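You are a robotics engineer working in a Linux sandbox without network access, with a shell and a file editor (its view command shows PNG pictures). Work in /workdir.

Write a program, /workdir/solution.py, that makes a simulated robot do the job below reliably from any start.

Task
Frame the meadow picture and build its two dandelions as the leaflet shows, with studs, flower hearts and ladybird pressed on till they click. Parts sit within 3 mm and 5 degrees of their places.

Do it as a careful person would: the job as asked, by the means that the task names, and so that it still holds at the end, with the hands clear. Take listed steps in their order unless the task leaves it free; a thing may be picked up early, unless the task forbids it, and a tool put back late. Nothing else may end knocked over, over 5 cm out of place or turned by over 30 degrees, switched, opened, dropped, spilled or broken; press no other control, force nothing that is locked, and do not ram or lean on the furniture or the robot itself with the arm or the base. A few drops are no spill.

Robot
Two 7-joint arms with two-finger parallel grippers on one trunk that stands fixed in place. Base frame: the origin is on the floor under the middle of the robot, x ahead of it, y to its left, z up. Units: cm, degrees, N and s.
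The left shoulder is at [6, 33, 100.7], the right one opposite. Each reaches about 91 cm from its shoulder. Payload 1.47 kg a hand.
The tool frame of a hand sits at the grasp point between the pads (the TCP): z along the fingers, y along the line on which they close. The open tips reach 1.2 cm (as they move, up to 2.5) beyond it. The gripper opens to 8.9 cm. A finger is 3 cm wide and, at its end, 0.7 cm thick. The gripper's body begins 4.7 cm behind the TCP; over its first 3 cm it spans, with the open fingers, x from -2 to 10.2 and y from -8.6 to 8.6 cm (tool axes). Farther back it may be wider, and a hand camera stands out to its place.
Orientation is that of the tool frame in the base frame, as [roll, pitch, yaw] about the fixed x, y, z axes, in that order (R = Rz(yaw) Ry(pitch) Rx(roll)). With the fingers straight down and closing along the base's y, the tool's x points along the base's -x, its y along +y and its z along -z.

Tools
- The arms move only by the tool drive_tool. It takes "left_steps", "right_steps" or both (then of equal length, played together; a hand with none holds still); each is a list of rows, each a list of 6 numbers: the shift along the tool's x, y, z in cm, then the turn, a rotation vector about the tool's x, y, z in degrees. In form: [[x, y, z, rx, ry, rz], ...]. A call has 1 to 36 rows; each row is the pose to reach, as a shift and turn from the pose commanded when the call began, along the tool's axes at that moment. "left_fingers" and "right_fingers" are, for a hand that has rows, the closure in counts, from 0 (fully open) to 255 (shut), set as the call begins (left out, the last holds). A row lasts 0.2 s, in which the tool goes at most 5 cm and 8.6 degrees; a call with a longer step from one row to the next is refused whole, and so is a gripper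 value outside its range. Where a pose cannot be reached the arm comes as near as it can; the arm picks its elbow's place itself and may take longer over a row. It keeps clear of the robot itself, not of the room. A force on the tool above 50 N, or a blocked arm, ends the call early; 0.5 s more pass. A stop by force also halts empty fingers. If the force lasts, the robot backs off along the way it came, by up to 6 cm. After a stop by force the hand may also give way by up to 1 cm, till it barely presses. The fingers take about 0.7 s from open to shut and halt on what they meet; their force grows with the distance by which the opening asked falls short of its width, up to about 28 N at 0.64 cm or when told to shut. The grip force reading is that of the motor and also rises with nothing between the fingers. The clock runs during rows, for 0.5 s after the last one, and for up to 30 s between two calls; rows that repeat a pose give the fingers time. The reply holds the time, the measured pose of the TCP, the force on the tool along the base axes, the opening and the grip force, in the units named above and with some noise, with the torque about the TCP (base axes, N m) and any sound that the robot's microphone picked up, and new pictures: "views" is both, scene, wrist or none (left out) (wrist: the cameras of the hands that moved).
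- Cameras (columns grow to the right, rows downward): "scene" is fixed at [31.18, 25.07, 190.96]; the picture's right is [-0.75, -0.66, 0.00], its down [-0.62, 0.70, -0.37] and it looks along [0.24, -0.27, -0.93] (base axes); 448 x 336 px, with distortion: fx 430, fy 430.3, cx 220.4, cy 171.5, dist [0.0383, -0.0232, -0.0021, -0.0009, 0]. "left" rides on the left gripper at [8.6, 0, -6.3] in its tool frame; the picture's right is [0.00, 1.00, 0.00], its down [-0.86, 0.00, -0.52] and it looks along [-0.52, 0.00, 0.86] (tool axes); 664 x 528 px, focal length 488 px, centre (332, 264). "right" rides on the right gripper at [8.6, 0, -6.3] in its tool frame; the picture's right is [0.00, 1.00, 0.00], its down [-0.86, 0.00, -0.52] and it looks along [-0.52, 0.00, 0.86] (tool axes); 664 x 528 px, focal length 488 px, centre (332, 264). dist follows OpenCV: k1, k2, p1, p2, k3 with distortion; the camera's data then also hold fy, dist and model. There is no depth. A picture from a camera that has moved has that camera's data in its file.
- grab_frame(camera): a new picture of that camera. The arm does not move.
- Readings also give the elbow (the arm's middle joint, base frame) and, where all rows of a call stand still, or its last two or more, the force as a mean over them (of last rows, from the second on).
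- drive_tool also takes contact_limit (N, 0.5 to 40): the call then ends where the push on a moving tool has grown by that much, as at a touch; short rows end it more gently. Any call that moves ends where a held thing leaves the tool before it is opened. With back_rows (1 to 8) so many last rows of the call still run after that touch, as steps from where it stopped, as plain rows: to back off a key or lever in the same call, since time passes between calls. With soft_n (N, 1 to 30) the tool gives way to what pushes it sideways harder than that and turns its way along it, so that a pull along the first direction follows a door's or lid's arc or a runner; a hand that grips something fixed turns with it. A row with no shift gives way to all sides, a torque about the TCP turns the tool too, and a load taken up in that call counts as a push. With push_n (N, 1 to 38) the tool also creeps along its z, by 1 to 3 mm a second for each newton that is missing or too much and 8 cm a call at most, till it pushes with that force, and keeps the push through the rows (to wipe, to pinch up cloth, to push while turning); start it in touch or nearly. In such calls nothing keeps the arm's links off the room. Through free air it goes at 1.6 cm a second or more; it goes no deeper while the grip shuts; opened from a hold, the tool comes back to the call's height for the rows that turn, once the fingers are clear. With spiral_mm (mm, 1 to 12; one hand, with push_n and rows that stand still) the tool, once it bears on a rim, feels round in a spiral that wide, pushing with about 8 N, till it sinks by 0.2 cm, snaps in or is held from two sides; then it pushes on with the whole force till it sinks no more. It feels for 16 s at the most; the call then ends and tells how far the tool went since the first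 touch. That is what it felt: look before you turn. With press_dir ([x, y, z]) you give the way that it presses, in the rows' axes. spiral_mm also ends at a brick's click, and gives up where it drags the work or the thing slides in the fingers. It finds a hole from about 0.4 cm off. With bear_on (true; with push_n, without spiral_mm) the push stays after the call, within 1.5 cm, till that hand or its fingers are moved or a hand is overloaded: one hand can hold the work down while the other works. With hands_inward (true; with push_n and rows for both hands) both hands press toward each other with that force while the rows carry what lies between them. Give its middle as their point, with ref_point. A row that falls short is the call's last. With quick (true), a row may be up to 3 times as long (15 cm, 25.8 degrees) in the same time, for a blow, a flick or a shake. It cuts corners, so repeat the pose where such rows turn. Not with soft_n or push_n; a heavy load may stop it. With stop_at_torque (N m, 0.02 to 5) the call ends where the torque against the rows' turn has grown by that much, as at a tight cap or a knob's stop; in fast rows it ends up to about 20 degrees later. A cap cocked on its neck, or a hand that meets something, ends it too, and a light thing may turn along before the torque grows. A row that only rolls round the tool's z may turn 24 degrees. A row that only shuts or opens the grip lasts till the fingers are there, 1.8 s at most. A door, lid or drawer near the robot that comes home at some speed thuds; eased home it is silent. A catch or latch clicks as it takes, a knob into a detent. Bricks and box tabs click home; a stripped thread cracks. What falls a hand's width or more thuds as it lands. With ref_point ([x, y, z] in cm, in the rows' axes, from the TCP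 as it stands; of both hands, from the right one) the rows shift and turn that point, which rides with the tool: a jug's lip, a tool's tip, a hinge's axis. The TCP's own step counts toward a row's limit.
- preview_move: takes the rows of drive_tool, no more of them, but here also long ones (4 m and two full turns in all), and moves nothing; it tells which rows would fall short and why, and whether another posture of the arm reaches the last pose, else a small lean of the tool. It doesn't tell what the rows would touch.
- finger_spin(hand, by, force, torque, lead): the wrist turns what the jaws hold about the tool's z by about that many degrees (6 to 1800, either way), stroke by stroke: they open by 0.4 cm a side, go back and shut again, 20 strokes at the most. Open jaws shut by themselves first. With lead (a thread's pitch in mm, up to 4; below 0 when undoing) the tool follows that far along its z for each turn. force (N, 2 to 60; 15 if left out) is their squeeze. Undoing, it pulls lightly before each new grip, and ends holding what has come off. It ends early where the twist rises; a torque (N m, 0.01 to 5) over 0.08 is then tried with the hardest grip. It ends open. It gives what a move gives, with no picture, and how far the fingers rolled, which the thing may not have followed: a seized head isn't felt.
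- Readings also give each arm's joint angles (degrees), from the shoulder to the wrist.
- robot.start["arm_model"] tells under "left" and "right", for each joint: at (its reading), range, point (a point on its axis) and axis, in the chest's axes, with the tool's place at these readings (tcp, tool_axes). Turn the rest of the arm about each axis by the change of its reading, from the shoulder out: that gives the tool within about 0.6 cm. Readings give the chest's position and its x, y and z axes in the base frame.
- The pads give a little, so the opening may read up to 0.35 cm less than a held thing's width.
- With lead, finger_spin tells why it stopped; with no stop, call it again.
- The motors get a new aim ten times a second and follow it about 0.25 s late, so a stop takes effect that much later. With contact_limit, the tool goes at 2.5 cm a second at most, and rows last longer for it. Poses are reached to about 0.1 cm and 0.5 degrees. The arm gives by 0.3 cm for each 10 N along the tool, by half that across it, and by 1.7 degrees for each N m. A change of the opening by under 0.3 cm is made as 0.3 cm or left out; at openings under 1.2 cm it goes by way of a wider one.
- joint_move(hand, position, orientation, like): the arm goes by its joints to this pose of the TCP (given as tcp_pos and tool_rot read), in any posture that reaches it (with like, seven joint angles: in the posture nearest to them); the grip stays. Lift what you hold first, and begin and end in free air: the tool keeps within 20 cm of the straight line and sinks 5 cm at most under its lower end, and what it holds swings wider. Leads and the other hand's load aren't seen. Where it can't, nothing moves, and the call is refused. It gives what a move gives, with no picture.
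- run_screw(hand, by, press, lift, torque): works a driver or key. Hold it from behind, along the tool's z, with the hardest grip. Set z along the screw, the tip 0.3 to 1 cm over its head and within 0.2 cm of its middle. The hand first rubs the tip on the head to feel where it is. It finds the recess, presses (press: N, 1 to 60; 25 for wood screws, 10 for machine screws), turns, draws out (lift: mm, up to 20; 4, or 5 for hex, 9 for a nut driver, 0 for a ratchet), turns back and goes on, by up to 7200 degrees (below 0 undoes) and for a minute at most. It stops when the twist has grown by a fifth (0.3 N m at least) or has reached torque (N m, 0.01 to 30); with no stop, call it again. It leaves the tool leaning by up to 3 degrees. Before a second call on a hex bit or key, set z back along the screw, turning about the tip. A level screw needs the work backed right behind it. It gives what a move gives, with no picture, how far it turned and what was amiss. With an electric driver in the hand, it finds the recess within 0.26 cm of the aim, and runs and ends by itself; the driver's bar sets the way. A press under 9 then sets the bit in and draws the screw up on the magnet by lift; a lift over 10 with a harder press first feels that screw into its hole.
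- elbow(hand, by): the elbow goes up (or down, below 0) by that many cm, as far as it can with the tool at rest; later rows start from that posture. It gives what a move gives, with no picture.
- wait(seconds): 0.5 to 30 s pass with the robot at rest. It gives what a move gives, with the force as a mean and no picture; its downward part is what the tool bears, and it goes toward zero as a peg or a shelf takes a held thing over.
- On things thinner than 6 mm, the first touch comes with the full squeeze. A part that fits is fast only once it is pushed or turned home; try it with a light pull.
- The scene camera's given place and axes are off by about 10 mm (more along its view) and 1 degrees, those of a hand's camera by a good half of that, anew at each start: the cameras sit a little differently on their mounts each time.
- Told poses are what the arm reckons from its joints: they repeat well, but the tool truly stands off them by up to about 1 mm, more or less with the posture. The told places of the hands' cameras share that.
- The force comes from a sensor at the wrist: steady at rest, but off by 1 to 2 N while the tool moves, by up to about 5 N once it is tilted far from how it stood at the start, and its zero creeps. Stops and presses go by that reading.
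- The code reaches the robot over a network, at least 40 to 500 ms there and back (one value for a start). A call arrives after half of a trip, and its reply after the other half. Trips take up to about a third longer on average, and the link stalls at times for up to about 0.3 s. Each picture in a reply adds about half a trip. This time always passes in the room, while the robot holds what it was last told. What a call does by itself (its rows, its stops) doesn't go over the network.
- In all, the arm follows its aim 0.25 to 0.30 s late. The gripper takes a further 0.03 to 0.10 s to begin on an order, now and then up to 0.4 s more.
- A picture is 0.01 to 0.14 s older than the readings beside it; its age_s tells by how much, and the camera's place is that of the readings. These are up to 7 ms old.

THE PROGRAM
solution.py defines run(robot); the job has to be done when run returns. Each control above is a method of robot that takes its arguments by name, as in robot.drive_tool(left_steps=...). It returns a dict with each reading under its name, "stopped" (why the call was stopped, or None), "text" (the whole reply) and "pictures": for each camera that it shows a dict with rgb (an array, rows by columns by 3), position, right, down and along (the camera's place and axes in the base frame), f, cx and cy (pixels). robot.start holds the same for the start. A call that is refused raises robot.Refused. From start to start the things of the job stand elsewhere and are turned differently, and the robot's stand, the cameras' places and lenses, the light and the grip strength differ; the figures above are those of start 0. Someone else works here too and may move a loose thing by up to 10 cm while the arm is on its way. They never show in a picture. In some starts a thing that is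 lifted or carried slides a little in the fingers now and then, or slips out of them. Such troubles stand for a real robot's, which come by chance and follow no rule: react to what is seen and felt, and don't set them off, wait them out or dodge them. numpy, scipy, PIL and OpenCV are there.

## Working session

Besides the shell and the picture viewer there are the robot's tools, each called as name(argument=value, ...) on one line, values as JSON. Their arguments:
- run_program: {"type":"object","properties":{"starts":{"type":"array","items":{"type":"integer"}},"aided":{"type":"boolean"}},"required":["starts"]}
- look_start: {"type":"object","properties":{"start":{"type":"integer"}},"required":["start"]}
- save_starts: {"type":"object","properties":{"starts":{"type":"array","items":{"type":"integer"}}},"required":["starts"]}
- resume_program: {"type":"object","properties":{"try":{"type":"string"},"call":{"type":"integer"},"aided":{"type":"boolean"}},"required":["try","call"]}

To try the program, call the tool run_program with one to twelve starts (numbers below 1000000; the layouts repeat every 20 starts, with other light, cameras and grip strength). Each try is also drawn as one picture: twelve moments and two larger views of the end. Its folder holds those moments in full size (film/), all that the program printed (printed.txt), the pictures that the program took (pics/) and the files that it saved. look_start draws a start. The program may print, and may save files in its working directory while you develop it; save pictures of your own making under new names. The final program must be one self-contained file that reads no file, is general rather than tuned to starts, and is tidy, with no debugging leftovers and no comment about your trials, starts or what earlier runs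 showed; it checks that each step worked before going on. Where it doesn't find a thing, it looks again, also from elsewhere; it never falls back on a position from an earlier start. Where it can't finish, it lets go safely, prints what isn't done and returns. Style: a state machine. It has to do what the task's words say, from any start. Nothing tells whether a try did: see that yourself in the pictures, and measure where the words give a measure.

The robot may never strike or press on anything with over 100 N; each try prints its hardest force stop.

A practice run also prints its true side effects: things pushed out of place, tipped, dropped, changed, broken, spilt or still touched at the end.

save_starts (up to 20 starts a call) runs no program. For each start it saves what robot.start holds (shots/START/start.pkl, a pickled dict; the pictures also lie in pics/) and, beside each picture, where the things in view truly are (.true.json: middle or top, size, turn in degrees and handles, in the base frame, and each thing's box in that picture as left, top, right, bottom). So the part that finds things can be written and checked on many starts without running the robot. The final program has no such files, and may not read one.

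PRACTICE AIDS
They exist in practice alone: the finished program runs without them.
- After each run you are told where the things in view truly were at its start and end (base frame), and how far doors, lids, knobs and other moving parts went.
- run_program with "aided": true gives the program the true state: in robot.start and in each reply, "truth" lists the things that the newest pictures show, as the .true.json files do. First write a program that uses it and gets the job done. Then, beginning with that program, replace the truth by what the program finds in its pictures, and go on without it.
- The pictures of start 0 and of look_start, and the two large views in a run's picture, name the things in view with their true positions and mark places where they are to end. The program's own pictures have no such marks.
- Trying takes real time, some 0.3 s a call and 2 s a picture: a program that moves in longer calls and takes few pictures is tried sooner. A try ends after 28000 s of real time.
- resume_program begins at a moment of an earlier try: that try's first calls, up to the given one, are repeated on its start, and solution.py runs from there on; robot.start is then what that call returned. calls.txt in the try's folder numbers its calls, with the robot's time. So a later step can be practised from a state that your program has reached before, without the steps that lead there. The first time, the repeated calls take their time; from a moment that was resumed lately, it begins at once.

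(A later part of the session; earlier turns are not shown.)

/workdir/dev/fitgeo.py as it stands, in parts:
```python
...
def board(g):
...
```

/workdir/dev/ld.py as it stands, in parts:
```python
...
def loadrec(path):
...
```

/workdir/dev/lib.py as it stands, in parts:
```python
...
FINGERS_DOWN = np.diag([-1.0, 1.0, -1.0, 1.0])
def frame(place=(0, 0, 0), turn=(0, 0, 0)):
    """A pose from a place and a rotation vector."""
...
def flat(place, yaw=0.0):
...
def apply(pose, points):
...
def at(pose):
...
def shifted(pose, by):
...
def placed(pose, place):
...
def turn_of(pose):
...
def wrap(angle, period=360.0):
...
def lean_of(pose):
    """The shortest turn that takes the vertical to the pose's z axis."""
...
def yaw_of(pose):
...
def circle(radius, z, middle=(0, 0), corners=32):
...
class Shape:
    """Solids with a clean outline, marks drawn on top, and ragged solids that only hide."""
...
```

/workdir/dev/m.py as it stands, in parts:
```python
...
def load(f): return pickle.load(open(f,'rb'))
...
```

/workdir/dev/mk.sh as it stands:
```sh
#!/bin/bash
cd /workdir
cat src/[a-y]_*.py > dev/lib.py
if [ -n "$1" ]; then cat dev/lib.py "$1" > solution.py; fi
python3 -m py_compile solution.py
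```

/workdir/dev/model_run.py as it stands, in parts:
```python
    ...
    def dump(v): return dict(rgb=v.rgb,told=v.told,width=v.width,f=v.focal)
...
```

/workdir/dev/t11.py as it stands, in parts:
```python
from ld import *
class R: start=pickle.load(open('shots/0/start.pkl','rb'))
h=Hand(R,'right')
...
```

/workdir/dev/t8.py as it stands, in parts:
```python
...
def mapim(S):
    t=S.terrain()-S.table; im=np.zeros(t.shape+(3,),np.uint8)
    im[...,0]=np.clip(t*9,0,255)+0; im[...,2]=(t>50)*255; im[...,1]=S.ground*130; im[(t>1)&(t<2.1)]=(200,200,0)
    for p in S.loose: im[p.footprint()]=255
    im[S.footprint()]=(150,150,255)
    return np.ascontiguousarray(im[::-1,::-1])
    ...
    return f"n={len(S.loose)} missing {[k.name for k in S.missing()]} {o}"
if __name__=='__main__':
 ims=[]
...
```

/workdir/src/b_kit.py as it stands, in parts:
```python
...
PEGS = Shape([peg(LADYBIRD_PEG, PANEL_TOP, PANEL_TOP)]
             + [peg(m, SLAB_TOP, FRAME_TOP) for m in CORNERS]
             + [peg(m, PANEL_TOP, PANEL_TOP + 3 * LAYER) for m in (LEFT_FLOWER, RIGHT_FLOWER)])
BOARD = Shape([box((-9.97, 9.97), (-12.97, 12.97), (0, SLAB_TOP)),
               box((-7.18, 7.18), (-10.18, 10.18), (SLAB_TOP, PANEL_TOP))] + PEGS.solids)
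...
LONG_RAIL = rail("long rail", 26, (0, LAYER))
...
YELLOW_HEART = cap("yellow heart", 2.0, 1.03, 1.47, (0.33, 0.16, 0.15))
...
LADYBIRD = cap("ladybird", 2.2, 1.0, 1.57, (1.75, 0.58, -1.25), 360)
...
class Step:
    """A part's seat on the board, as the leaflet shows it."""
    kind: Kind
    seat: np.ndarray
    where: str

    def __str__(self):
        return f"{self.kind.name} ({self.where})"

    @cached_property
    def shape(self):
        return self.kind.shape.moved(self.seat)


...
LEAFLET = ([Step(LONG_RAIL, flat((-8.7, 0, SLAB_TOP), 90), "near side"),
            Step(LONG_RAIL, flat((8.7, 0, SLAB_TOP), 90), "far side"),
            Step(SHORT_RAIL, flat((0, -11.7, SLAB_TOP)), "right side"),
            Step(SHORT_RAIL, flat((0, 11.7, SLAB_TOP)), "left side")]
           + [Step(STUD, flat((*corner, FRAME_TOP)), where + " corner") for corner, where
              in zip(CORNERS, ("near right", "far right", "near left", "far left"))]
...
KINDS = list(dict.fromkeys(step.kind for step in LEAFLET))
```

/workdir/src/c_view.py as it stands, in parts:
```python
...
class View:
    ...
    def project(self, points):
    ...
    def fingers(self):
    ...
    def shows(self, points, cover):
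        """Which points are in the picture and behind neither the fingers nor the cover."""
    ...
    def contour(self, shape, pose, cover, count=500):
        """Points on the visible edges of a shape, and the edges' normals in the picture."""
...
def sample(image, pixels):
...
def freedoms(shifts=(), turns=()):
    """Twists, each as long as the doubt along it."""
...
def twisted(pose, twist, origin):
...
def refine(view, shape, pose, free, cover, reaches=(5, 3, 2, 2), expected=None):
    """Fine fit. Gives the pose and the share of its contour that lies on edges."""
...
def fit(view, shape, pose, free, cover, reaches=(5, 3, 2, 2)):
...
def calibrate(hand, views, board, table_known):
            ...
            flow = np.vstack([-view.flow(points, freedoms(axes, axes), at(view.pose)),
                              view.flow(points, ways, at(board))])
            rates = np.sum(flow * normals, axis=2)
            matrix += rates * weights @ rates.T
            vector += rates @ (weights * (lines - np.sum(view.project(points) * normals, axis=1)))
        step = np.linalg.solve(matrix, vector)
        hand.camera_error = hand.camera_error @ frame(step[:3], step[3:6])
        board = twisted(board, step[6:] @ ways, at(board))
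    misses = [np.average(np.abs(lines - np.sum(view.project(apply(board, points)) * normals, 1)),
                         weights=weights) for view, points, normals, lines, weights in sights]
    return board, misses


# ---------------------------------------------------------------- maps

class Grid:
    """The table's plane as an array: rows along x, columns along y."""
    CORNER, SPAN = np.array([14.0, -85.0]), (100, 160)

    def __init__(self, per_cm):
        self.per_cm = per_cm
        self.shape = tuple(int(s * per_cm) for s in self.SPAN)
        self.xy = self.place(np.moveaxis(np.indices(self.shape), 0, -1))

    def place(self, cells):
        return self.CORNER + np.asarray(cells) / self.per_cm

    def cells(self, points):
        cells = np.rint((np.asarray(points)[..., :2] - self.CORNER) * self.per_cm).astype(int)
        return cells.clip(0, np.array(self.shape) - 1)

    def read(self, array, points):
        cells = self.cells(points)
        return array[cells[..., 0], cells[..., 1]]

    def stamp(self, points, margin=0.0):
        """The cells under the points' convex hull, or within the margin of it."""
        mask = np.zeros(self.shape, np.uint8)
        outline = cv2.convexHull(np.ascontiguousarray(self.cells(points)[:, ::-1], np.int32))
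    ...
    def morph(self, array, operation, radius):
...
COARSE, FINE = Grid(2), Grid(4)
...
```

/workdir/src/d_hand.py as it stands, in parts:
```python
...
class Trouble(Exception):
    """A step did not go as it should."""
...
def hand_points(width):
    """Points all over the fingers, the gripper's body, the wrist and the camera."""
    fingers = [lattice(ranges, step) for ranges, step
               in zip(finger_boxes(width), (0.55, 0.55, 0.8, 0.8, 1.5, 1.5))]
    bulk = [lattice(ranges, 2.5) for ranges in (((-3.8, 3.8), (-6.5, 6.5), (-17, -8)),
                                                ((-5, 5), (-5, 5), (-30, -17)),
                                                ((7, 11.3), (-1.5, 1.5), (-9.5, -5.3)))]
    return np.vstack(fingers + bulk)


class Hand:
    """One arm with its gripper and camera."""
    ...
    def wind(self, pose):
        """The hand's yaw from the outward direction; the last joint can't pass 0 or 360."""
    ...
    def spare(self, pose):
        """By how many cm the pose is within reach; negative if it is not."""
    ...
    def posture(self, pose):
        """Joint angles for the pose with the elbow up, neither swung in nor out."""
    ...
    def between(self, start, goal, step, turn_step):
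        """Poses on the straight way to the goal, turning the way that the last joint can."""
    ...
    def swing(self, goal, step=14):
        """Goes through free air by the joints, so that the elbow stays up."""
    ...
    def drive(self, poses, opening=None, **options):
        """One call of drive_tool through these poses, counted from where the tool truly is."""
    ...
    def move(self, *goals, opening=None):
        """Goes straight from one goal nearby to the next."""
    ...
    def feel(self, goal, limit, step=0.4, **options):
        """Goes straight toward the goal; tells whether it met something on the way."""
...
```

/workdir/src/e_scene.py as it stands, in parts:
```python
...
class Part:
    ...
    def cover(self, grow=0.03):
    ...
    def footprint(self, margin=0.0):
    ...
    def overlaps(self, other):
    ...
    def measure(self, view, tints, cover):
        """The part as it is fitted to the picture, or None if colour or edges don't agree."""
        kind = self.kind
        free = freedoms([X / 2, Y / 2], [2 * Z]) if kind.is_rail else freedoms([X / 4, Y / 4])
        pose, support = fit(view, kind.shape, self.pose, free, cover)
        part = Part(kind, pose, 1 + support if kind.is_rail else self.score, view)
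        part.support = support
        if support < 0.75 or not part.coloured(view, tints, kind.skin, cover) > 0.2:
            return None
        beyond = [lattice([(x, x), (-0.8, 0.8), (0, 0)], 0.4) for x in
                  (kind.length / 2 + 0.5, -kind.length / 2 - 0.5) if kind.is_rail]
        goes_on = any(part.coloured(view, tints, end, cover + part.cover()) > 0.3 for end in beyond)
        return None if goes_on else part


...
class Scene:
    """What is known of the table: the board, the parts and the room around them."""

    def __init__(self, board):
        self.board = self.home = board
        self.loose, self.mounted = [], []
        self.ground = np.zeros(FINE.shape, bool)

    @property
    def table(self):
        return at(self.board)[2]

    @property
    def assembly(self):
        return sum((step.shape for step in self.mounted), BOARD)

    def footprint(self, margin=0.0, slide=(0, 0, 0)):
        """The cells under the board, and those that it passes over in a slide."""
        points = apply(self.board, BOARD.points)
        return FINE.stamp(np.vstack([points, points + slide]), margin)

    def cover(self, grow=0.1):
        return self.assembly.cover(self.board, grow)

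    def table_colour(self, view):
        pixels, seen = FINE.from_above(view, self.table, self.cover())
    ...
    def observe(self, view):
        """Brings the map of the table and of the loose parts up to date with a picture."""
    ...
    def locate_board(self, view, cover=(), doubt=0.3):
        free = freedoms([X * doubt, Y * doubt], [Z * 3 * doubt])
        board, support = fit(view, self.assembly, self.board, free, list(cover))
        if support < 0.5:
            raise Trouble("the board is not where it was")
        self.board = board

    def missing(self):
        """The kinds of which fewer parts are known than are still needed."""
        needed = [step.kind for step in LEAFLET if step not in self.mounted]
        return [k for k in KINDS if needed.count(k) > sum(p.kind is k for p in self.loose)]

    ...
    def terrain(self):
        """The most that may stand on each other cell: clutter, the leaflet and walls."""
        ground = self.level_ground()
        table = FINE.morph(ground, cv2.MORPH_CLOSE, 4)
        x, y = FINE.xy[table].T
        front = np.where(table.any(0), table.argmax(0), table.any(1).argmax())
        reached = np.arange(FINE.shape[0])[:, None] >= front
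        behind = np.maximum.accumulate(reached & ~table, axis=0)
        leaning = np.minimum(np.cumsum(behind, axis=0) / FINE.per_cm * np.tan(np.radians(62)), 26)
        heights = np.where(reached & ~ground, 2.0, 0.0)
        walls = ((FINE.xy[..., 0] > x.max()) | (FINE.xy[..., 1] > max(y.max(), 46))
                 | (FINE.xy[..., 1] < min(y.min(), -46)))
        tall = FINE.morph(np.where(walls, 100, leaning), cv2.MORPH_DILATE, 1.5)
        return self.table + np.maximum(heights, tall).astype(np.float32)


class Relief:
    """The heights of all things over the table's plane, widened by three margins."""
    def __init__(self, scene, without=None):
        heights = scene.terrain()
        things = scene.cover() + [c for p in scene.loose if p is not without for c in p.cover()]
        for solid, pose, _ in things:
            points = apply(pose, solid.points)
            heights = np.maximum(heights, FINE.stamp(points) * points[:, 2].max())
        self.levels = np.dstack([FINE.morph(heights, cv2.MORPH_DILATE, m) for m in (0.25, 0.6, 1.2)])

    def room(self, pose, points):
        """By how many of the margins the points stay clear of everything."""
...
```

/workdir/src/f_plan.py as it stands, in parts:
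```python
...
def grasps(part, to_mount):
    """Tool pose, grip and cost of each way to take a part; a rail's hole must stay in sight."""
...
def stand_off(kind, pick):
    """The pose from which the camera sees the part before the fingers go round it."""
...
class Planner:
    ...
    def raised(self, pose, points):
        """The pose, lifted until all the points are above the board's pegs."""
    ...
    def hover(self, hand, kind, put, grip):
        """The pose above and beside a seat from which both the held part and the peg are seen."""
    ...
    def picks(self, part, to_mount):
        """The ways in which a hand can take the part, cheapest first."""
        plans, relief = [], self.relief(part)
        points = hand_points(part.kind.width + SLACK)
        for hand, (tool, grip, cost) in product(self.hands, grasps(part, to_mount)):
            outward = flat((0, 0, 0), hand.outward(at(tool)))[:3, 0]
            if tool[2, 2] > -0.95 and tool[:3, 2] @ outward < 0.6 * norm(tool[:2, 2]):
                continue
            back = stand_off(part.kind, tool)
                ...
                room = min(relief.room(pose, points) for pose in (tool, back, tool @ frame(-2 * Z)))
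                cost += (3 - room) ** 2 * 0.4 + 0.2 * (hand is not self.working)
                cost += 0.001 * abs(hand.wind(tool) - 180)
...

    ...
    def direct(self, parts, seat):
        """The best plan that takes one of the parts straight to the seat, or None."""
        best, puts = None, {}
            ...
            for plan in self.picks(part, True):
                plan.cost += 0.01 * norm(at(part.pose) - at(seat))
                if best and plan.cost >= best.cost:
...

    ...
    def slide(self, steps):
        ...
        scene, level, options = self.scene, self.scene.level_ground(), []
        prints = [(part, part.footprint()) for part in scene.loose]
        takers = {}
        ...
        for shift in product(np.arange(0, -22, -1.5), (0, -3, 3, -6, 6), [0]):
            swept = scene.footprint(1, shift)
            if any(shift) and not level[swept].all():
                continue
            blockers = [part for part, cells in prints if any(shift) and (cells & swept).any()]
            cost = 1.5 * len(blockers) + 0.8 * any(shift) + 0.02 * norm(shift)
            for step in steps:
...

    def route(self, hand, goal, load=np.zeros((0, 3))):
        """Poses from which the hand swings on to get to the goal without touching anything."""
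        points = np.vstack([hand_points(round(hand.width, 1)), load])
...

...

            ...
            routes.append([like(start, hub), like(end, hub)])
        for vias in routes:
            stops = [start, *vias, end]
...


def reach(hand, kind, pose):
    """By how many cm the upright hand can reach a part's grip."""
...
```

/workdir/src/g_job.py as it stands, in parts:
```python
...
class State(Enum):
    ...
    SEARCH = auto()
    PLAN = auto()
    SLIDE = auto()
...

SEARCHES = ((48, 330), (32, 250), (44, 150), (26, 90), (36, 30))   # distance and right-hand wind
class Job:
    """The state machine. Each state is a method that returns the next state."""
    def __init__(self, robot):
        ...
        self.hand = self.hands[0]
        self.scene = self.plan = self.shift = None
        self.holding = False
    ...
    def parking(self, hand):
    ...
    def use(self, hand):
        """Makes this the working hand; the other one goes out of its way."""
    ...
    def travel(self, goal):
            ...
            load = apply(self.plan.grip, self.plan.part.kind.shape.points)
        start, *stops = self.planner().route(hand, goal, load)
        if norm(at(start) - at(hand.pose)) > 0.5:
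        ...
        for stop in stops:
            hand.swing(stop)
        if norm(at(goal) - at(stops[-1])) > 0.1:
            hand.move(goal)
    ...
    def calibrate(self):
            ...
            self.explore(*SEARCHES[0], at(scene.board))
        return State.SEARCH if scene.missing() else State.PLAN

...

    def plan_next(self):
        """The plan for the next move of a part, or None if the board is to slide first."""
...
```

```bash
cd /workdir && python3 - <<'E'
s=open('src/g_job.py').read()
i=s.index("    def plan_next(self):")
s=s[:i]+'''    def choose(self):
        """Decides what comes next: a search, a slide of the board, a relay or a mounting."""
        scene, planner, steps = self.scene, self.planner(), self.steps
        if not steps:
            return State.RESTORE
        if steps[0].kind in scene.missing() and self.searches < len(SEARCHES):
            return State.SEARCH
        parts = [part for part in scene.loose if part.kind is steps[0].kind]
        seat, plan = scene.board @ steps[0].seat, None
        if scene.mounted:
            shift, blockers = planner.slide(steps)
            if blockers:
                plan = planner.relay(blockers, reserved=scene.footprint(2, shift))
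            elif shift.any():
                self.destination = shifted(scene.board, shift)
                return State.SLIDE
        self.plan = plan or planner.direct(parts, seat) or planner.relay(parts, seat)
        if self.plan is None:
            raise Trouble(f"no way to bring a {steps[0].kind.name} to its seat")
        return State.PICK

    def take(self, kind, pick):
        """Goes round a part from the stand-off and shuts the fingers on it."""
        hand = self.hand
        hand.move(pick @ frame(-2.6 * Z))
        if hand.feel(pick, 3, 0.3) and norm(at(hand.pose) - at(pick)) > 0.3:
            raise Trouble(f"the fingers met something at the {kind.name}")
        hand.grip(0)
        if not -0.35 < hand.width - kind.width < 0.25:
            raise Trouble(f"the fingers hold {hand.width:.2f} cm, not a {kind.name}")

    def let_go(self):
        hand = self.hand
        hand.grip(hand.width + RELEASE)
        self.holding = False
        hand.move(self.planner().raised(hand.pose, hand_points(0)))

    def pick(self):
        scene, plan, kind = self.scene, self.plan, self.plan.part.kind
        self.use(plan.hand)
        self.hand.grip(kind.width + SLACK)
        self.travel(stand_off(kind, plan.pick))
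        view = self.hand.look()
        scene.observe(view)
        old, seen = plan.part, [p for p in scene.loose if p.view is view and p.kind is kind]
        part = min(seen, key=lambda p: norm(at(p.pose) - at(old.pose)), default=None)
        if part is None or not part.overlaps(old):
            scene.loose = [p for p in scene.loose if p is not old]
            raise Trouble(f"the {kind.name} is not where it was")
        turn = wrap(yaw_of(part.pose) - yaw_of(old.pose), 180) if kind.period else 0
        shift = at(part.pose) - at(old.pose)
        pick = twisted(plan.pick, np.r_[shift, Z * turn], at(old.pose))
        if (abs(turn) > 20 or norm(shift) > 1.5 or self.hand.spare(pick) < -0.5
                or not Relief(scene, part).room(pick, hand_points(kind.width + SLACK))):
            return State.CHOOSE
        self.take(kind, pick)
        self.holding, plan.part, plan.pick = True, part, pick
        scene.ground |= part.footprint(1.2)
        scene.loose.remove(part)
        return State.MOUNT if plan.spot is None else State.RELAY

    def relay(self):
        """Sets the held part down on the table."""
        plan, hand, planner = self.plan, self.hand, self.planner()
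        way = planner.put(plan, plan.spot)
        self.travel(shifted(way[1], Z * 1.2))
        if not hand.feel(shifted(way[1], Z * -0.8), 2.5, 0.15):
            raise Trouble("the part did not meet the table")
        pose = hand.pose @ plan.grip
        self.scene.loose.append(Part(plan.part.kind, flat(np.r_[at(pose)[:2], self.scene.table], yaw_of(pose))))
        self.let_go()
        return State.CHOOSE

    def measure_grip(self, view):
        """Fits the held part to the picture, since it may have shifted in the fingers."""
        plan, kind = self.plan, self.plan.part.kind
        side = view.tool[:3, 1]
        ahead = np.cross(side, Z)
        free = freedoms([ahead * 0.3, side * 0.05, Z * 0.08],
                        [side * 2] + ([Z * 0.4, ahead * 0.5] if kind.is_rail else []))
        pose, support = fit(view, kind.shape, view.tool @ plan.grip, free, [])
        log("grip", support, at(inv(view.tool) @ pose) - at(plan.grip), turn_of(inv(view.tool @ plan.grip) @ pose))
        if support < 0.6:
            raise Trouble(f"the {kind.name} does not sit in the fingers as it should")
        plan.grip = inv(view.tool) @ (ladybird_facing(view, pose) if kind is LADYBIRD else pose)

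    def mount(self):
        scene, plan, hand, step = self.scene, self.plan, self.hand, self.steps[0]
        kind, planner = step.kind, self.planner()
        way = planner.put(plan, scene.board @ step.seat)
        if way is None:
            raise Trouble(f"the {kind.name} can't be seated as it is held")
        self.travel(planner.hover(hand, kind, way[1], plan.grip))
        view = hand.look()
        self.measure_grip(view)
        held = view.tool @ plan.grip
        scene.locate_board(view, kind.shape.cover(held, 0.1))
        debug(view, [(kind.shape, held), (scene.assembly, scene.board)], kind.shape.cover(held, -0.01))
        seat = scene.board @ step.seat
        turn = wrap(yaw_of(seat) - yaw_of(held), kind.period) if kind.period else 0
        if abs(turn) > 20:
            return State.MOUNT
        self.seated = flat(at(seat), yaw_of(held) + turn) @ inv(plan.grip)
        above = shifted(self.seated, Z * (step.depth + 0.35))
        hand.move(placed(above, np.r_[at(above)[:2], at(hand.pose)[2]]), shifted(above, Z * 0.2))
        log("residual", at(hand.pose) - at(above) - Z * 0.2, turn_of(hand.pose @ inv(above)))
        hand.move(above)
        log("residual", at(hand.pose) - at(above), turn_of(hand.pose @ inv(above)))
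        met = hand.feel(shifted(self.seated, Z * -0.3), 4, 0.15)
        gap = at(hand.pose)[2] - at(self.seated)[2]
        log("insert", met, gap, hand.force, at(hand.pose)[:2] - at(above)[:2])
        if gap > (0.7 if kind.clicks else 0.2):
            hand.move(shifted(above, Z * 0.5))
            raise Trouble(f"the {kind.name} did not go onto its peg")
        if kind.clicks:
            return State.PRESS
        self.let_go()
        return State.CHECK

    def press(self):
        hand = self.hand
        reply = hand.drive(hand.between(hand.pose, shifted(self.seated, Z * -1.0), 0.1, 4), contact_limit=30)
        log("press", at(hand.pose)[2] - at(self.seated)[2], hand.force, reply["text"][:400])
        self.let_go()
        return State.CHECK

    def check(self):
        """Looks whether the part sits on its seat."""
        scene, step = self.scene, self.steps[0]
        view = self.hand.look()
        scene.mounted.append(step)
        scene.locate_board(view)
        others = sum((s.shape for s in scene.mounted[:-1]), BOARD).cover(scene.board, 0.03)
        pose, support = fit(view, step.kind.shape, scene.board @ step.seat,
                            freedoms([X * 0.1, Y * 0.1, Z * 0.1]), others)
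        log("check", str(step), support, at(pose) - at(scene.board @ step.seat))
        debug(view, [(scene.assembly, scene.board)])
        self.troubles = self.searches = 0
        return State.CHOOSE

    # ---- the board

    def slide(self):
        """Draws the board over the table by its near rail, which the pegs hold."""
        scene, seat = self.scene, LEAFLET[0].seat
        handle = Part(LONG_RAIL, scene.board @ seat)
        planner = self.planner()
        for plan in planner.picks(handle, False):
            end = self.destination @ inv(scene.board) @ plan.pick
            if plan.hand.spare(end) > 0.5 and plan.pick[2, 2] < -0.999:
                break
        else:
            raise Trouble("no hand can slide the board")
        self.use(plan.hand)
        self.hand.grip(LONG_RAIL.width + SLACK)
        self.travel(stand_off(LONG_RAIL, plan.pick))
        grip = inv(plan.pick) @ scene.board
        scene.locate_board(self.hand.look())
        self.take(LONG_RAIL, scene.board @ inv(grip))
        self.hand.feel(self.destination @ inv(grip), 12, 0.5)
        scene.board = flat(np.r_[at(self.hand.pose @ grip)[:2], scene.table], yaw_of(self.hand.pose @ grip))
        self.let_go()
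        scene.locate_board(self.hand.look())
        log("slid", at(scene.board) - at(self.destination), yaw_of(scene.board) - yaw_of(self.destination))
        return State.CHOOSE

    def restore(self):
        """Puts the board back where it stood, and takes the hands away."""
        scene = self.scene
        if norm(at(scene.board) - at(scene.home)) > 0.3:
            self.destination = scene.home
            return State.SLIDE
        self.travel(self.parking(self.hand))
        print("The picture is finished.")
        return State.DONE

    # ---- when things go wrong

    def recover(self):
        hand = self.hand
        if self.holding and abs(hand.width - self.plan.part.kind.width) < 0.35:
            return State.MOUNT if self.plan.spot is None else State.RELAY
        self.let_go()
        return State.CHOOSE

    def give_up(self):
        print("Not done:", ", ".join(map(str, self.steps)))
        return State.DONE
'''
s=s.replace("    PLAN = auto()","    CHOOSE = auto()").replace("State.PLAN","State.CHOOSE")
s=s.replace("self.scene = self.plan = self.shift = None","self.scene = self.plan = self.destination = self.seated = None")
open('src/g_job.py','w').write(s)

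s=open('src/c_view.py').read()
s=s.replace('''    misses = [np.average(np.abs(lines - np.sum(view.project(apply(board, points)) * normals, 1)),
                         weights=weights) for view, points, normals, lines, weights in sights]
    return board, misses
''','''    misses = [np.average(np.abs(lines - np.sum(view.project(apply(board, points)) * normals, 1)),
                         weights=weights) for view, points, normals, lines, weights in sights]
    log("cal", misses, at(board), yaw_of(board), at(hand.camera_error))
    if len(misses) < 3 or max(misses) > 1.2:
        raise Trouble("the pictures of the board don't agree")
    return board


def ladybird_facing(view, pose):
    """The ladybird's pose, turned so that head, seam and spots lie on the picture's black."""
    arc = np.radians(np.r_[0, 0, 0, np.arange(5, 80, 6)])[:, None]
    angle = np.radians(np.arange(360))
    x, y = 1.1 * np.cos(arc) * np.cos(angle), 1.1 * np.cos(arc) * np.sin(angle)
    z = np.broadcast_to(1 + 0.57 * np.sin(arc), x.shape).copy()
    z[:3] = [[0.35], [0.55], [0.8]]
    spots = np.minimum(np.hypot(abs(x) - 0.36, abs(y) - 0.5), np.hypot(x, abs(y) - 0.97) + (z < 1.1))
    black = (spots < 0.17) | ((abs(y) < 0.045) & (z > 1)) | ((x > 1.0) & (z < 1))
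    points = apply(pose, np.dstack([x, y, z]))
    normals = np.dstack([x, y, np.maximum(z - 1, 0) * (1.1 / 0.57) ** 2]) @ pose[:3, :3].T
    rays = at(view.pose) - points
    facing = np.sum(normals * rays, axis=2) / norm(normals, axis=2) / norm(rays, axis=2)
    seen = (facing > 0.3) & view.shows(points.reshape(-1, 3), []).reshape(x.shape)
    if seen.sum() < 100:
        return pose
    red = sample(view.rgb[..., 0], view.project(points))
    dark = np.clip(1 - red / (np.median(red[seen]) + 1), 0, 1)
    weights = seen * facing * np.cos(arc) * (dark - 0.35)
    turn = max(range(360), key=lambda k: np.sum(weights * np.roll(black, k, axis=1)))
    return pose @ flat((0, 0, 0), turn)
''')
open('src/c_view.py','w').write(s)

s=open('src/b_kit.py').read()
s=s.replace('''    @cached_property
    def shape(self):''','''    @property
    def depth(self):
        """How far the peg's tip stands above the seat."""
        top = self.kind.length / 2 - 1.3 if self.kind.is_rail else 0
        hole = apply(self.seat, (top, 0, 0))
        peg = min(PEGS.solids, key=lambda solid: norm(solid.middle[:2] - hole[:2]))
        return peg.points[:, 2].max() - hole[2]

    @cached_property
    def shape(self):''')
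open('src/b_kit.py','w').write(s)

s=open('src/e_scene.py').read()
s=s.replace('''        part = Part(kind, pose, 1 +''','''        pose = ladybird_facing(view, pose) if kind is LADYBIRD else pose
        part = Part(kind, pose, 1 +''')
s=s.replace('''        if support < 0.5:
            raise Trouble("the board is not where it was")
        self.board = board
''','''        if support < 0.5:
            raise Trouble("the board is not where it was")
        rest = Shape(BOARD.solids[:2]) 
        rest = sum((step.shape for step in self.mounted), rest).cover(board, 0.02)
        fine, peg_support = refine(view, PEGS, board, freedoms([X * 0.05, Y * 0.05]), [*cover, *rest], (3, 2, 2))
        log("board", support, at(board) - at(self.board), yaw_of(board) - yaw_of(self.board), "pegs", peg_support, at(fine) - at(board))
        self.board = fine
''')
open('src/e_scene.py','w').write(s)
E
cat > src/h_dev.py <<'E'


def log(*a): pass
def debug(*a): pass
E
cat > dev/run_dev.py <<'E'


import pickle,time,sys,traceback
T0=time.time(); REC=[]; N=[0]; JOB=[None]
def fmt(a):
    if isinstance(a,str) or a is None or isinstance(a,(bool,np.bool_)): return str(a)
    return str(np.round(np.asarray(a,float),2).tolist())
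def log(*a): print('   ',*[fmt(x) for x in a])
def debug(view,items,cover=[]):
    im=(255*(view.rgb/255.)**.75).astype(np.uint8)
    for k,(shape,pose) in enumerate(items):
        p,n=view.contour(shape,pose,cover if k else [],900)
        for u in view.project(p)[::2]: cv2.circle(im,tuple(np.rint(u*16).astype(int)),6,(255,0,255),-1,cv2.LINE_AA,4)
    cv2.imwrite(f'dbg_{len(REC)-1:03d}.jpg',im[...,::-1])
class Spy:
    def __init__(s,r): s.r=r; s.start=r.start; s.Refused=r.Refused; s.t=0
    def __getattr__(s,n):
        def f(**k):
            N[0]+=1; rep=getattr(s.r,n)(**k); s.t=rep.get('t',s.t)
            st=rep.get('stopped')
            extra=[x for x in rep if not x.startswith(('left_','right_','chest')) and x not in ('stopped','text','t','pictures','truth')]
            if (st and 'contact_limit' not in k) or (st and 'touch' not in st and 'contact' not in st) or extra: print('    #',N[0],n,str(st)[:160],[(x,rep[x]) for x in extra])
            return rep
        return f
_look=Hand.look
def look(s):
    v=_look(s); j=JOB[0]; sc=j.scene
    REC.append(dict(hand=s.name,mount=s.mount,err=s.camera_error,rgb=v.rgb,told=v.told,width=v.width,f=v.focal,state=j.now,board=sc and sc.board,mounted=sc and len(sc.mounted),colour=s.table_colour,grip=j.plan.grip if j.holding else None,kind=j.plan.part.kind.name if j.plan else None,loose=sc and [(p.kind.name,p.pose) for p in sc.loose]))
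    return v
Hand.look=look
def run(robot):
    spy=Spy(robot); job=JOB[0]=Job(spy)
    for st in State:
        name=st.name.lower()
        if hasattr(job,name):
            def wrapd(f=getattr(job,name),name=name):
                job.now=name; p=job.plan
                if name=='pick': print(f"PICK {p.part.kind.name} {at(p.part.pose)[:2].round(1)} {p.hand.name} wind {p.hand.wind(p.pick):.0f} lean {norm(lean_of(p.pick@FINGERS_DOWN)):.0f} cost {p.cost:.1f} spot {None if p.spot is None else at(p.spot)[:2]} | call {N[0]} pic {len(REC)} t {spy.t:.0f} real {time.time()-T0:.0f}")
                elif name not in('choose','check','mount','press','relay'): print(name.upper(),f'| call {N[0]} pic {len(REC)} t {spy.t:.0f}',fmt(at(job.destination)-at(job.scene.board)) if name=='slide' else [k.name for k in job.scene.missing()] if name=='search' else '')
                return f()
            setattr(job,name,wrapd)
    try: job.run()
    except Exception: traceback.print_exc(file=sys.stdout)
    print('END calls',N[0],'pics',len(REC),'t',spy.t,'real',round(time.time()-T0))
    pickle.dump(dict(views=REC,ground=job.scene and job.scene.ground),open('rec.pkl','wb'))
E
dev/mk.sh dev/run_dev.py
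cat > dev/t12.py <<'E'
from t8 import *
class Rb: start=pickle.load(open('shots/0/start.pkl','rb'))
H=[Hand(Rb,'right'),Hand(Rb,'left')]
for st in (0,2,12):
  R=loadrec(f'runs/011_start{st}/rec.pkl'); S=None
  for n in R:
    h,V,b=R[n]; b=placed(b,np.r_[at(b)[:2],74.]); h.camera_error=inv(V[0].told)@shifted(V[0].pose,-Z*.1)
    S=S or Scene(b); h.table_colour=S.table_colour(V[0])
    for k,v in enumerate(V): S.observe(v)
  for p in S.loose: p.view=None
  pickle.dump((S.board,S.ground,[(p.kind.name,p.pose) for p in S.loose]),open(f'v/scene{st}.pkl','wb'))
E
python3 dev/t12.py
cat > dev/t13.py <<'E'
from t8 import *
K={k.name:k for k in KINDS}
class Rb:
    start=pickle.load(open('shots/0/start.pkl','rb')); Refused=KeyError
def simulate(S,verbose=True):
  j=Job(Rb); j.scene=S; out=[]
  for h in j.hands: h.pose=j.parking(h)
  def go(goal,load=np.zeros((0,3))):
      r=j.planner().route(j.hand,goal,load); j.hand.pose=goal; return '' if len(r)==2 else f'v{len(r)-2}'
  for _ in range(40):
    t0=time.time()
    try:
      s=j.choose()
      if s is State.RESTORE: break
      if s is State.SLIDE: out.append(f'SLIDE{(at(j.destination)-at(S.board))[:2].round(1)}'); S.board=j.destination; continue
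      p=j.plan; h=p.hand; k=p.part.kind; v=''
      if h is not j.hand: v+=go(j.parking(j.hand)); j.hand=h
      h.width=k.width+SLACK; v+=go(stand_off(k,p.pick)); h.pose=p.pick; h.width=k.width; S.ground|=p.part.footprint(1.2); S.loose.remove(p.part)
      pl=j.planner(); load=apply(p.grip,k.shape.points); tgt=p.spot if p.spot is not None else S.board@j.steps[0].seat
      w=pl.put(p,tgt); v+=go(pl.hover(h,k,w[1],p.grip) if p.spot is None else shifted(w[1],Z*1.2),load); h.pose=w[1]
      lean=norm(lean_of(p.pick@FINGERS_DOWN))
      out.append(f"{k.name[:7]}.{h.name[0]}"+(f'/{lean:.0f}' if lean>1 else '')+(f' c{p.cost:.1f}' if p.cost>1.8 else '')+v+(f' ->{at(p.spot)[:2]}' if p.spot is not None else '')+(f' {time.time()-t0:.0f}s' if time.time()-t0>5 else ''))
      if p.spot is None: S.mounted.append(j.steps[0])
      else: S.loose.append(Part(k,p.spot))
    except Trouble as e: out.append('TROUBLE '+str(e)); break
  return ', '.join(out)
if __name__=='__main__':
 for st in (0,2,12):
  b,g,L=pickle.load(open(f'v/scene{st}.pkl','rb')); S=Scene(b); S.ground=g; S.loose=[Part(K[n],p) for n,p in L]
  t=time.time(); print(st,simulate(S),round(time.time()-t))
E
python3 dev/t13.py
```

```text
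0 long ra.r, long ra.r ->[44. -1.], SLIDE[-6. -3.], long ra.r, short r.r, short r.r/6, stud.r, SLIDE[-7.5 -3. ], stud.r, stud.r, stud.r, calyx.l, calyx.l, yellow .l, white w.l, orange .l, grey sm.l/14 c3.2, yellow .l, brown h.l, ladybir.r 11
2 long ra.r, long ra.r ->[ 54. -35.], SLIDE[-15.   0.], long ra.r, short r.r/14, short r.r/14, stud.r, stud.r, stud.r, stud.r/14 c2.0, calyx.l, calyx.l/30 c2.1 ->[ 66. -23.], calyx.r, yellow .l, white w.l/14, orange .l, grey sm.l, yellow .l, brown h.l, ladybir.r/7 9
12 long ra.r, SLIDE[-1.5  3. ], long ra.r/20 c4.2, short r.r, short r.r, stud.r, stud.r, stud.r, SLIDE[-3. -3.], stud.r, calyx.r, calyx.r/7, yellow .l, white w.l/7, orange .l, grey sm.r, TROUBLE no way to bring a yellow heart to its seat 8
```

```bash
cd /workdir && sed -i 's/plan.cost += 0.01 \* norm(at(part.pose) - at(seat))/plan.cost += 0.06 * norm(at(part.pose) - at(seat))/' src/f_plan.py && dev/mk.sh dev/run_dev.py && cat > dev/t14.py <<'E'
from t13 import *
b,g,L=pickle.load(open(f'v/scene12.pkl','rb')); S=Scene(b); S.ground=g; S.loose=[Part(K[n],p) for n,p in L]
j=Job(Rb); j.scene=S; pl=j.planner()
for p in S.loose:
    if p.kind in (YELLOW_HEART,LONG_RAIL):
        P=pl.picks(p,False); print(p.kind.name,at(p.pose).round(1),len(P),[(q.hand.name,round(q.cost,1),round(norm(lean_of(q.pick@FINGERS_DOWN)))) for q in P[:6]])
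p=[p for p in S.loose if p.kind is YELLOW_HEART][0]; rel=pl.relief(p); h=j.hands[1]; pts=hand_points(3.6)
for tool,grip,c in grasps(p,False):
    if h.spare(tool)>0:
        q=apply(tool,pts); d=q[:,2]-FINE.read(rel.levels[...,0],q); k=d.argmin()
        print(round(h.wind(tool)),round(norm(lean_of(tool@FINGERS_DOWN))),round(h.spare(tool),1),round(d.min(),1),pts[k].round(1),q[k].round(1))
im=mapim(S)[60:300,150:480]; cv2.imwrite('v/s1.png',cv2.resize(im,None,fx=3,fy=3,interpolation=0)[...,::-1])
E
python3 dev/t14.py
```

```text
yellow heart [83.9 11.7 74. ] 0 []
long rail [ 41.4 -12.1  74. ] 568 [('right', np.float64(0.8), 0), ('right', np.float64(0.9), 0), ('left', np.float64(0.9), 0), ('right', np.float64(1.0), 0), ('right', np.float64(1.1), 0), ('right', np.float64(1.1), 0)]
long rail [ 46.9 -14.3  74. ] 438 [('right', np.float64(1.0), 0), ('right', np.float64(1.1), 0), ('right', np.float64(1.1), 0), ('left', np.float64(1.2), 0), ('left', np.float64(1.3), 0), ('right', np.float64(1.3), 0)]
135 45 0.8 -10.4 [1.5 1.8 2.4] [83.4  9.  76.3]
150 30 0.1 -13.8 [1.5 2.2 2.4] [84.1  8.5 75.7]
150 38 2.0 -13.0 [1.5 2.5 2.4] [83.7  8.4 76.1]
150 45 3.4 -12.2 [1.5 2.5 2.4] [83.6  8.5 76.3]
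165 30 1.2 -15.2 [1.5 2.5 2.4] [84.7  8.4 75.7]
165 38 3.3 -14.4 [1.5 2.5 2.4] [84.6  8.4 76.1]
165 45 4.7 -14.1 [1.5 2.5 2.4] [84.5  8.5 76.3]
180 30 1.6 -15.7 [1.5 2.5 2.4] [85.6  8.7 75.7]
180 38 3.7 -15.3 [1.5 2.5 2.4] [85.4  8.7 76.1]
180 45 5.1 -14.6 [1.5 2.5 2.4] [85.3  8.8 76.3]
195 30 1.2 -16.3 [1.  3.2 1.8] [85.5  8.5 76. ]
195 38 3.3 -15.6 [1.  3.2 1.8] [85.3  8.5 76.2]
195 45 4.7 -15.5 [1.  3.2 1.8] [85.2  8.5 76.4]
210 30 0.0 -18.4 [ 1.6  6.  -1.4] [86.   6.1 79.1]
210 38 2.0 -17.4 [ 1.6  6.  -1.4] [85.5  5.9 79.1]
211 45 3.3 -16.5 [ 1.6  6.  -1.4] [85.   5.8 79.1]
226 45 0.7 -19.0 [-0.5  6.  -1.4] [85.2  5.5 77.6]
```

View /workdir/v/s1.png

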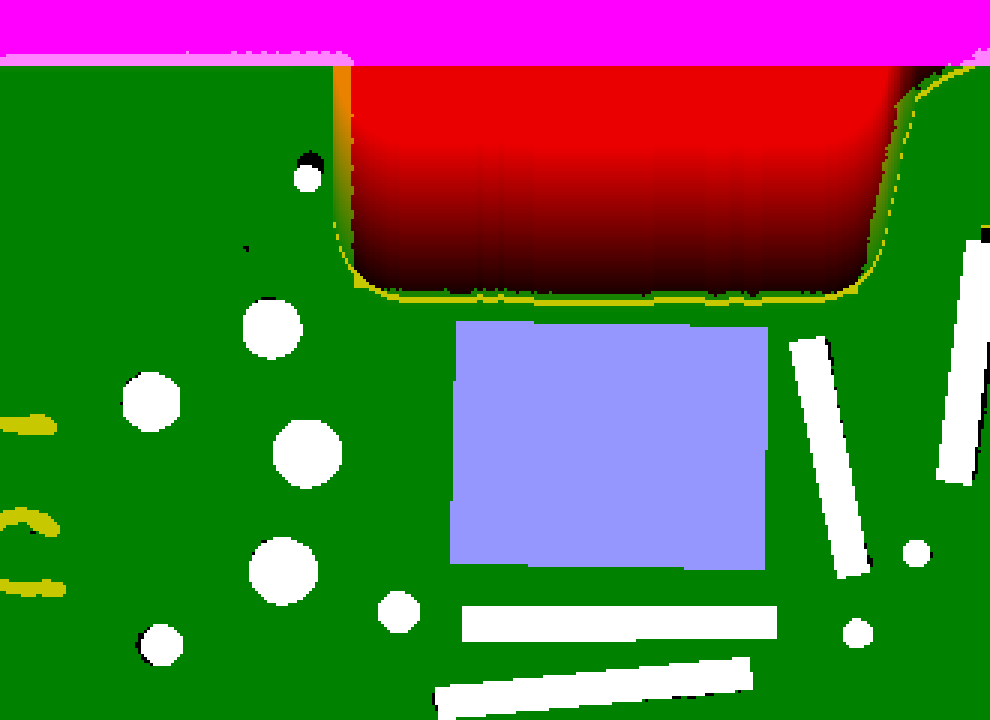

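```bash
cd /workdir && python3 - <<'E'
s=open('src/e_scene.py').read()
s=s.replace('''        heights = np.where(reached & ~ground, 2.0, 0.0)
''','')
s=s.replace('''        tall = FINE.morph(np.where(walls, 100, leaning), cv2.MORPH_DILATE, 1.5)
        return self.table + np.maximum(heights, tall).astype(np.float32)
''','''        return self.table + 2.0 * (reached & ~ground), self.table + np.where(walls, 100, leaning)
''')
s=s.replace('''"""The most that may stand on each other cell: clutter, the leaflet and walls."""''','''"""How high the rest may be: low clutter, and the leaning leaflet and the walls."""''')
s=s.replace("        heights = scene.terrain()\n","        heights, tall = scene.terrain()\n")
s=s.replace('''        self.levels = np.dstack([FINE.morph(heights, cv2.MORPH_DILATE, m) for m in (0.25, 0.6, 1.2)])
''','''        self.levels = np.dstack([np.maximum(FINE.morph(heights, cv2.MORPH_DILATE, near),
                                            FINE.morph(tall, cv2.MORPH_DILATE, far))
                                 for near, far in ((0.25, 0.5), (0.6, 1.5), (1.2, 3))])
''')
open('src/e_scene.py','w').write(s)
s=open('src/d_hand.py').read()
s=s.replace('''(((-3.8, 3.8), (-6.5, 6.5), (-17, -8)),
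''','''(((-2, 2), (-6.5, 6.5), (-8, -5.5)),
                                                ((-3.8, 3.8), (-6.5, 6.5), (-17, -8)),
''')
open('src/d_hand.py','w').write(s)
s=open('src/f_plan.py').read()
s=s.replace("prints = [(part, part.footprint()) for part in scene.loose]","prints = [(part, part.footprint(2.2)) for part in scene.loose]")
i=s.index("        for vias in routes:"); j=s.index("def reach(")
s=s[:i]+'''        best = (0, None)
        for vias in routes:
            stops = [start, *vias, end]
            poses = [p for a, b in zip(stops, stops[1:]) for p in hand.between(a, b, 1.5, 8)]
            rooms = [self.relief().room(p, points) * (hand.spare(p) > -0.6) for p in poses]
            room = min(rooms[:-1], default=3) - 0.01 * sum(r < 2 for r in rooms)
            best = max(best, (room, stops), key=lambda way: way[0])
            if room >= 2:
                break
        if best[1] is None:
            raise Trouble("no clear way for the hand")
        return best[1], 4 * best[0] + 4


'''+s[j:]
s=s.replace('"""Poses from which the hand swings on to get to the goal without touching anything."""','"""Poses that lead the hand clear of everything to the goal, and how far it may swing at once."""')
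open('src/f_plan.py','w').write(s)
s=open('src/g_job.py').read()
s=s.replace("start, *stops = self.planner().route(hand, goal, load)","(start, *stops), stride = self.planner().route(hand, goal, load)").replace("            hand.swing(stop)\n","            hand.swing(stop, stride)\n")
s=s.replace("reserved=scene.footprint(2, shift)","reserved=scene.footprint(2, shift)")
open('src/g_job.py','w').write(s)
E
sed -i 's/r=j.planner().route(j.hand,goal,load);/r=j.planner().route(j.hand,goal,load)[0];/' dev/t13.py; sed -i 's/t=S.terrain()-S.table/t=np.maximum(*S.terrain())-S.table/' dev/t8.py; dev/mk.sh dev/run_dev.py; python3 dev/t13.py
```

```text
0 long ra.r, white w.r/14 ->[ 60. -19.], long ra.r ->[ 52. -29.], SLIDE[-7.5  0. ], long ra.r c2.9, short r.r c1.9, short r.r/6 c4.1, stud.r, stud.r, stud.r c3.0, stud.r ->[ 52. -19.], stud.l c2.7, calyx.l, calyx.l c2.3, yellow .l, white w.r, orange .l, grey sm.l/14 c4.6, yellow .l c2.0, brown h.l c2.0, ladybir.r c2.2 25
2 long ra.r, stud.r ->[ 60. -25.], calyx.l/30 c2.3 ->[72. 25.], long ra.l ->[54. 31.], short r.r/7 ->[ 62. -37.], SLIDE[-15.  -3.], long ra.l/7 c4.2, short r.r, short r.r/14 c3.4, stud.r, stud.r, stud.r c3.2, yellow .r ->[54. 15.], SLIDE[0. 3.], stud.r/14 c4.6, calyx.l, calyx.l c2.5, yellow .l, white w.l/14 c3.3, orange .l, grey sm.l, yellow .l, brown h.l c1.9, ladybir.r/7 c3.4 19
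12 long ra.r, long ra.r c3.5, short r.r, SLIDE[-10.5  -3. ], short r.r c2.8, stud.r, stud.r, stud.r c3.0, stud.r c3.4, calyx.r, calyx.r/7 c2.4, yellow .l c2.1, white w.l/7 c3.2, orange .l c2.2, grey sm.r, yellow .l/45 c5.0 ->[72. 11.], yellow .l c1.9, TROUBLE no way to bring a brown heart to its seat 10
```

```bash
cd /workdir && python3 - <<'E'
s=open('src/f_plan.py').read()
s=s.replace("prints = [(part, part.footprint(2.2)) for part in scene.loose]","prints = [(p, p.footprint(2.4 if p.kind is LONG_RAIL else 0.6)) for p in scene.loose]\n        here = scene.footprint(0.4)")
s=s.replace('''            swept = scene.footprint(1, shift)
            if any(shift) and not level[swept].all():
                continue
            blockers = [part for part, cells in prints if any(shift) and (cells & swept).any()]
            cost = 1.5 * len''','''            swept = scene.footprint(0.4, shift) & ~here
            if not level[swept].all():
                continue
            blockers = [part for part, cells in prints if cells[swept].any()]
            cost = 2.5 * len''')
open('src/f_plan.py','w').write(s)
E
dev/mk.sh dev/run_dev.py; python3 dev/t13.py; python3 - <<'E'
import pickle
print([(n,p[:2,3].round(1).tolist()) for n,p in pickle.load(open('/workdir/v/scene12.pkl','rb'))[2]])
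E
```

```text
0 long ra.r, long ra.r ->[44. -1.], SLIDE[-6. -3.], long ra.r c2.3, short r.r, short r.r/6 c3.9, stud.r, SLIDE[-7.5 -3. ], stud.r, stud.r c2.6, stud.r c2.8, calyx.l c2.0, calyx.l c2.8, yellow .l, white w.l, orange .l, grey sm.l/14 c5.1, yellow .l c2.5, brown h.l c2.1, ladybir.r c2.4 11
2 long ra.r, long ra.r ->[ 54. -35.], SLIDE[-15.   0.], long ra.r c2.9, short r.r/14 c2.3, short r.r/14 c3.6, stud.r, stud.r, stud.r c3.4, stud.r/14 c4.6, calyx.l c2.1, calyx.l/30 c2.1 ->[ 66. -23.], calyx.r, yellow .l, white w.l/14 c3.3, orange .l, grey sm.l, yellow .l, brown h.l c1.9, ladybir.r/7 c3.4 10
12 long ra.r, SLIDE[-3.  0.], long ra.r c2.2, short r.r, short r.r c2.8, stud.r, stud.r c2.2, stud.r c2.6, stud.r c3.8, calyx.l, calyx.r c2.1, yellow .l, white w.l/14 c3.5, orange .l c2.2, grey sm.r, yellow .l/45 c5.0 ->[72. 11.], yellow .l, brown h.r c3.6, ladybir.r 13
[('yellow wide ring', [71.5, 14.7]), ('white wide ring', [65.4, 24.7]), ('yellow heart', [83.9, 11.7]), ('calyx', [61.1, 11.8]), ('orange small ring', [45.0, 23.8]), ('grey small ring', [47.8, 4.2]), ('calyx', [51.3, 13.8]), ('long rail', [41.4, -12.1]), ('short rail', [60.8, -31.9]), ('long rail', [46.9, -14.3]), ('brown heart', [35.7, -5.5]), ('ladybird', [46.1, -34.1]), ('short rail', [68.7, -43.3]), ('stud', [52.7, -39.0]), ('stud', [37.4, -36.6]), ('stud', [48.4, -48.9]), ('stud', [47.1, -53.2])]
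```

```bash
cd /workdir && sed -i 's/plan.cost += 0.06 \* norm/plan.cost += 0.12 * norm/; s/cost += (3 - room) \*\* 2 \* 0.4/cost += (3 - room) ** 2 * 0.3/' src/f_plan.py && dev/mk.sh dev/run_dev.py && wc -l solution.py
```

```text
1607 solution.py
```

run_program(starts=[0])

```text
start 0: the program ran to its end; ended at 5 s after 2 calls; force stops 0; side effects: none; picture: runs/014_start0/film.png
truly, at the start (base frame, cm): long frame rail middle [46.1, 1.5, 74.9], turned -90.0 degrees; short frame rail middle [78.2, -31.9, 74.9], turned 98.0 degrees; long frame rail middle [52.2, -1.7, 74.9], turned -95.0 degrees; short frame rail middle [59.9, -36.0, 74.9], turned 91.0 degrees; calyx middle [58.3, 29.6, 74.4], turned -48.0 degrees; wide petal ring middle [52.0, 21.1, 74.4], turned -24.0 degrees; small petal ring middle [69.1, 24.2, 74.4], turned 82.0 degrees; calyx middle [76.1, 34.0, 74.4], turned 49.0 degrees; wide petal ring middle [61.0, 20.1, 74.4], turned -55.0 degrees; small petal ring middle [81.2, 26.6, 74.4], turned -8.0 degrees; corner stud middle [65.0, -24.3, 74.7], turned -154.0 degrees; corner stud middle [45.5, -31.3, 74.7], turned -47.0 degrees; corner stud middle [45.7, -22.6, 74.7], turned -114.0 degrees; corner stud middle [67.2, -33.1, 74.7], turned 20.0 degrees; flower heart middle [66.8, 39.1, 74.7], turned -75.0 degrees; flower heart middle [45.6, 20.0, 74.7], turned 61.0 degrees
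truly, at the end (base frame, cm): long frame rail middle [46.1, 1.5, 74.9], turned -90.0 degrees; short frame rail middle [78.2, -31.9, 74.9], turned 98.0 degrees; long frame rail middle [52.2, -1.7, 74.9], turned -95.0 degrees; short frame rail middle [59.9, -36.0, 74.9], turned 91.0 degrees; calyx middle [58.3, 29.6, 74.4], turned -48.0 degrees; wide petal ring middle [52.0, 21.1, 74.4], turned -24.0 degrees; small petal ring middle [69.1, 24.2, 74.4], turned 82.0 degrees; calyx middle [76.1, 34.0, 74.4], turned 49.0 degrees; wide petal ring middle [61.0, 20.1, 74.4], turned -55.0 degrees; small petal ring middle [81.2, 26.6, 74.4], turned -8.0 degrees; corner stud middle [65.0, -24.3, 74.7], turned -154.0 degrees; corner stud middle [45.5, -31.3, 74.7], turned -47.0 degrees; corner stud middle [45.7, -22.6, 74.7], turned -114.0 degrees; corner stud middle [67.2, -33.1, 74.7], turned 20.0 degrees; flower heart middle [66.8, 39.1, 74.7], turned -75.0 degrees; flower heart middle [45.6, 20.0, 74.7], turned 61.0 degrees
FIND_BOARD | call 0 pic 0 t 0 
    # 1 joint_move stopped (right hand): the arm was blocked (forearm on something outside); the commanded pose is now the measured one [('the right forearm leant on something, up to 32 N', ''), ('hardest press of base, trunk or arm so far', '32 N'), ('stops so far', 1), ('stopped (right hand)', 'the arm was blocked (forearm on something outside); the commanded pose is now the measured one')]
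FIND_BOARD: stopped (right hand): the arm was blocked (forearm on something outside); the commanded pose is now the measured one
RECOVER | call 1 pic 0 t 3 
    # 2 drive_tool None [("right joints allow a turn about the tool's z of", [350.0, -170.0]), ('hardest press of base, trunk or arm so far', '32 N'), ('stops so far', 1)]
Traceback (most recent call last):
  File "solution.py", line 1604, in run
    try: job.run()
         ~~~~~~~^^
  File "solution.py", line 1241, in run
    state = getattr(self, state.name.lower())()
  File "solution.py", line 1602, in wrapd
    return f()
  File "solution.py", line 1553, in recover
    self.let_go()
    ~~~~~~~~~~~^^
  File "solution.py", line 1406, in let_go
    hand.move(self.planner().raised(hand.pose, hand_points(0)))
              ~~~~~~~~~~~~~~~~~~~~~^^^^^^^^^^^^^^^^^^^^^^^^^^^
  File "solution.py", line 1060, in raised
    return shifted(pose, Z * max(0, self.scene.table + CARRY_LEVEL - low))
                                    ^^^^^^^^^^^^^^^^
AttributeError: 'NoneType' object has no attribute 'table'
END calls 2 pics 0 t 4.7 real 1
```

```bash
cd /workdir && ls runs/014_start0/film; python3 - <<'E'
import sys; sys.path.insert(0,'dev')
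from t13 import *
j=Job(Rb)
for h in j.hands:
    T=j.parking(h); print(h.joints,h.posture(T).round(0),h.posture(h.pose).round(0),at(h.pose),h.wind(h.pose))
print(np.round(j.hands[0].model['point'],1).tolist())
E
```

```text
00_0s.png
01_0s.png
02_0s.png
03_0s.png
04_0s.png
05_0s.png
06_5s.png
07_5s.png
08_5s.png
09_5s.png
10_5s.png
11_5s.png
[  35.4  -23.5   -3.   120.5   -1.2   82.9 -147.2] [  3. -56.   0. 144.  -0.  93.  90.] [  32.  -23.    0.  121.   -0.   83. -148.] [ 36.43 -14.32 108.42] 328.4860272166597
[-37.2 -15.2  -6.8 112.5  -1.8  82.4 136.6] [  3. -56.   0. 144.   0.  93.  90.] [-45. -15.   0. 112.   0.  82. 135.] [ 34.31  61.41 108.97] 315.0293891785389
[[6.0, -33.0, 0.0], [6.0, -33.0, 0.0], [-3.5, -39.8, 26.9], [0.6, -37.2, 29.0], [30.0, -18.4, 32.4], [30.0, -18.4, 32.4], [36.4, -14.3, 22.7]]
```

View /workdir/runs/014_start0/film.png

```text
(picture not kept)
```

```bash
cd /workdir && cat > /tmp/r.py <<'E'

def run(robot):
    print(robot.start['text'][:1500])
E
dev/mk.sh /tmp/r.py
```

```text
(no output)
```

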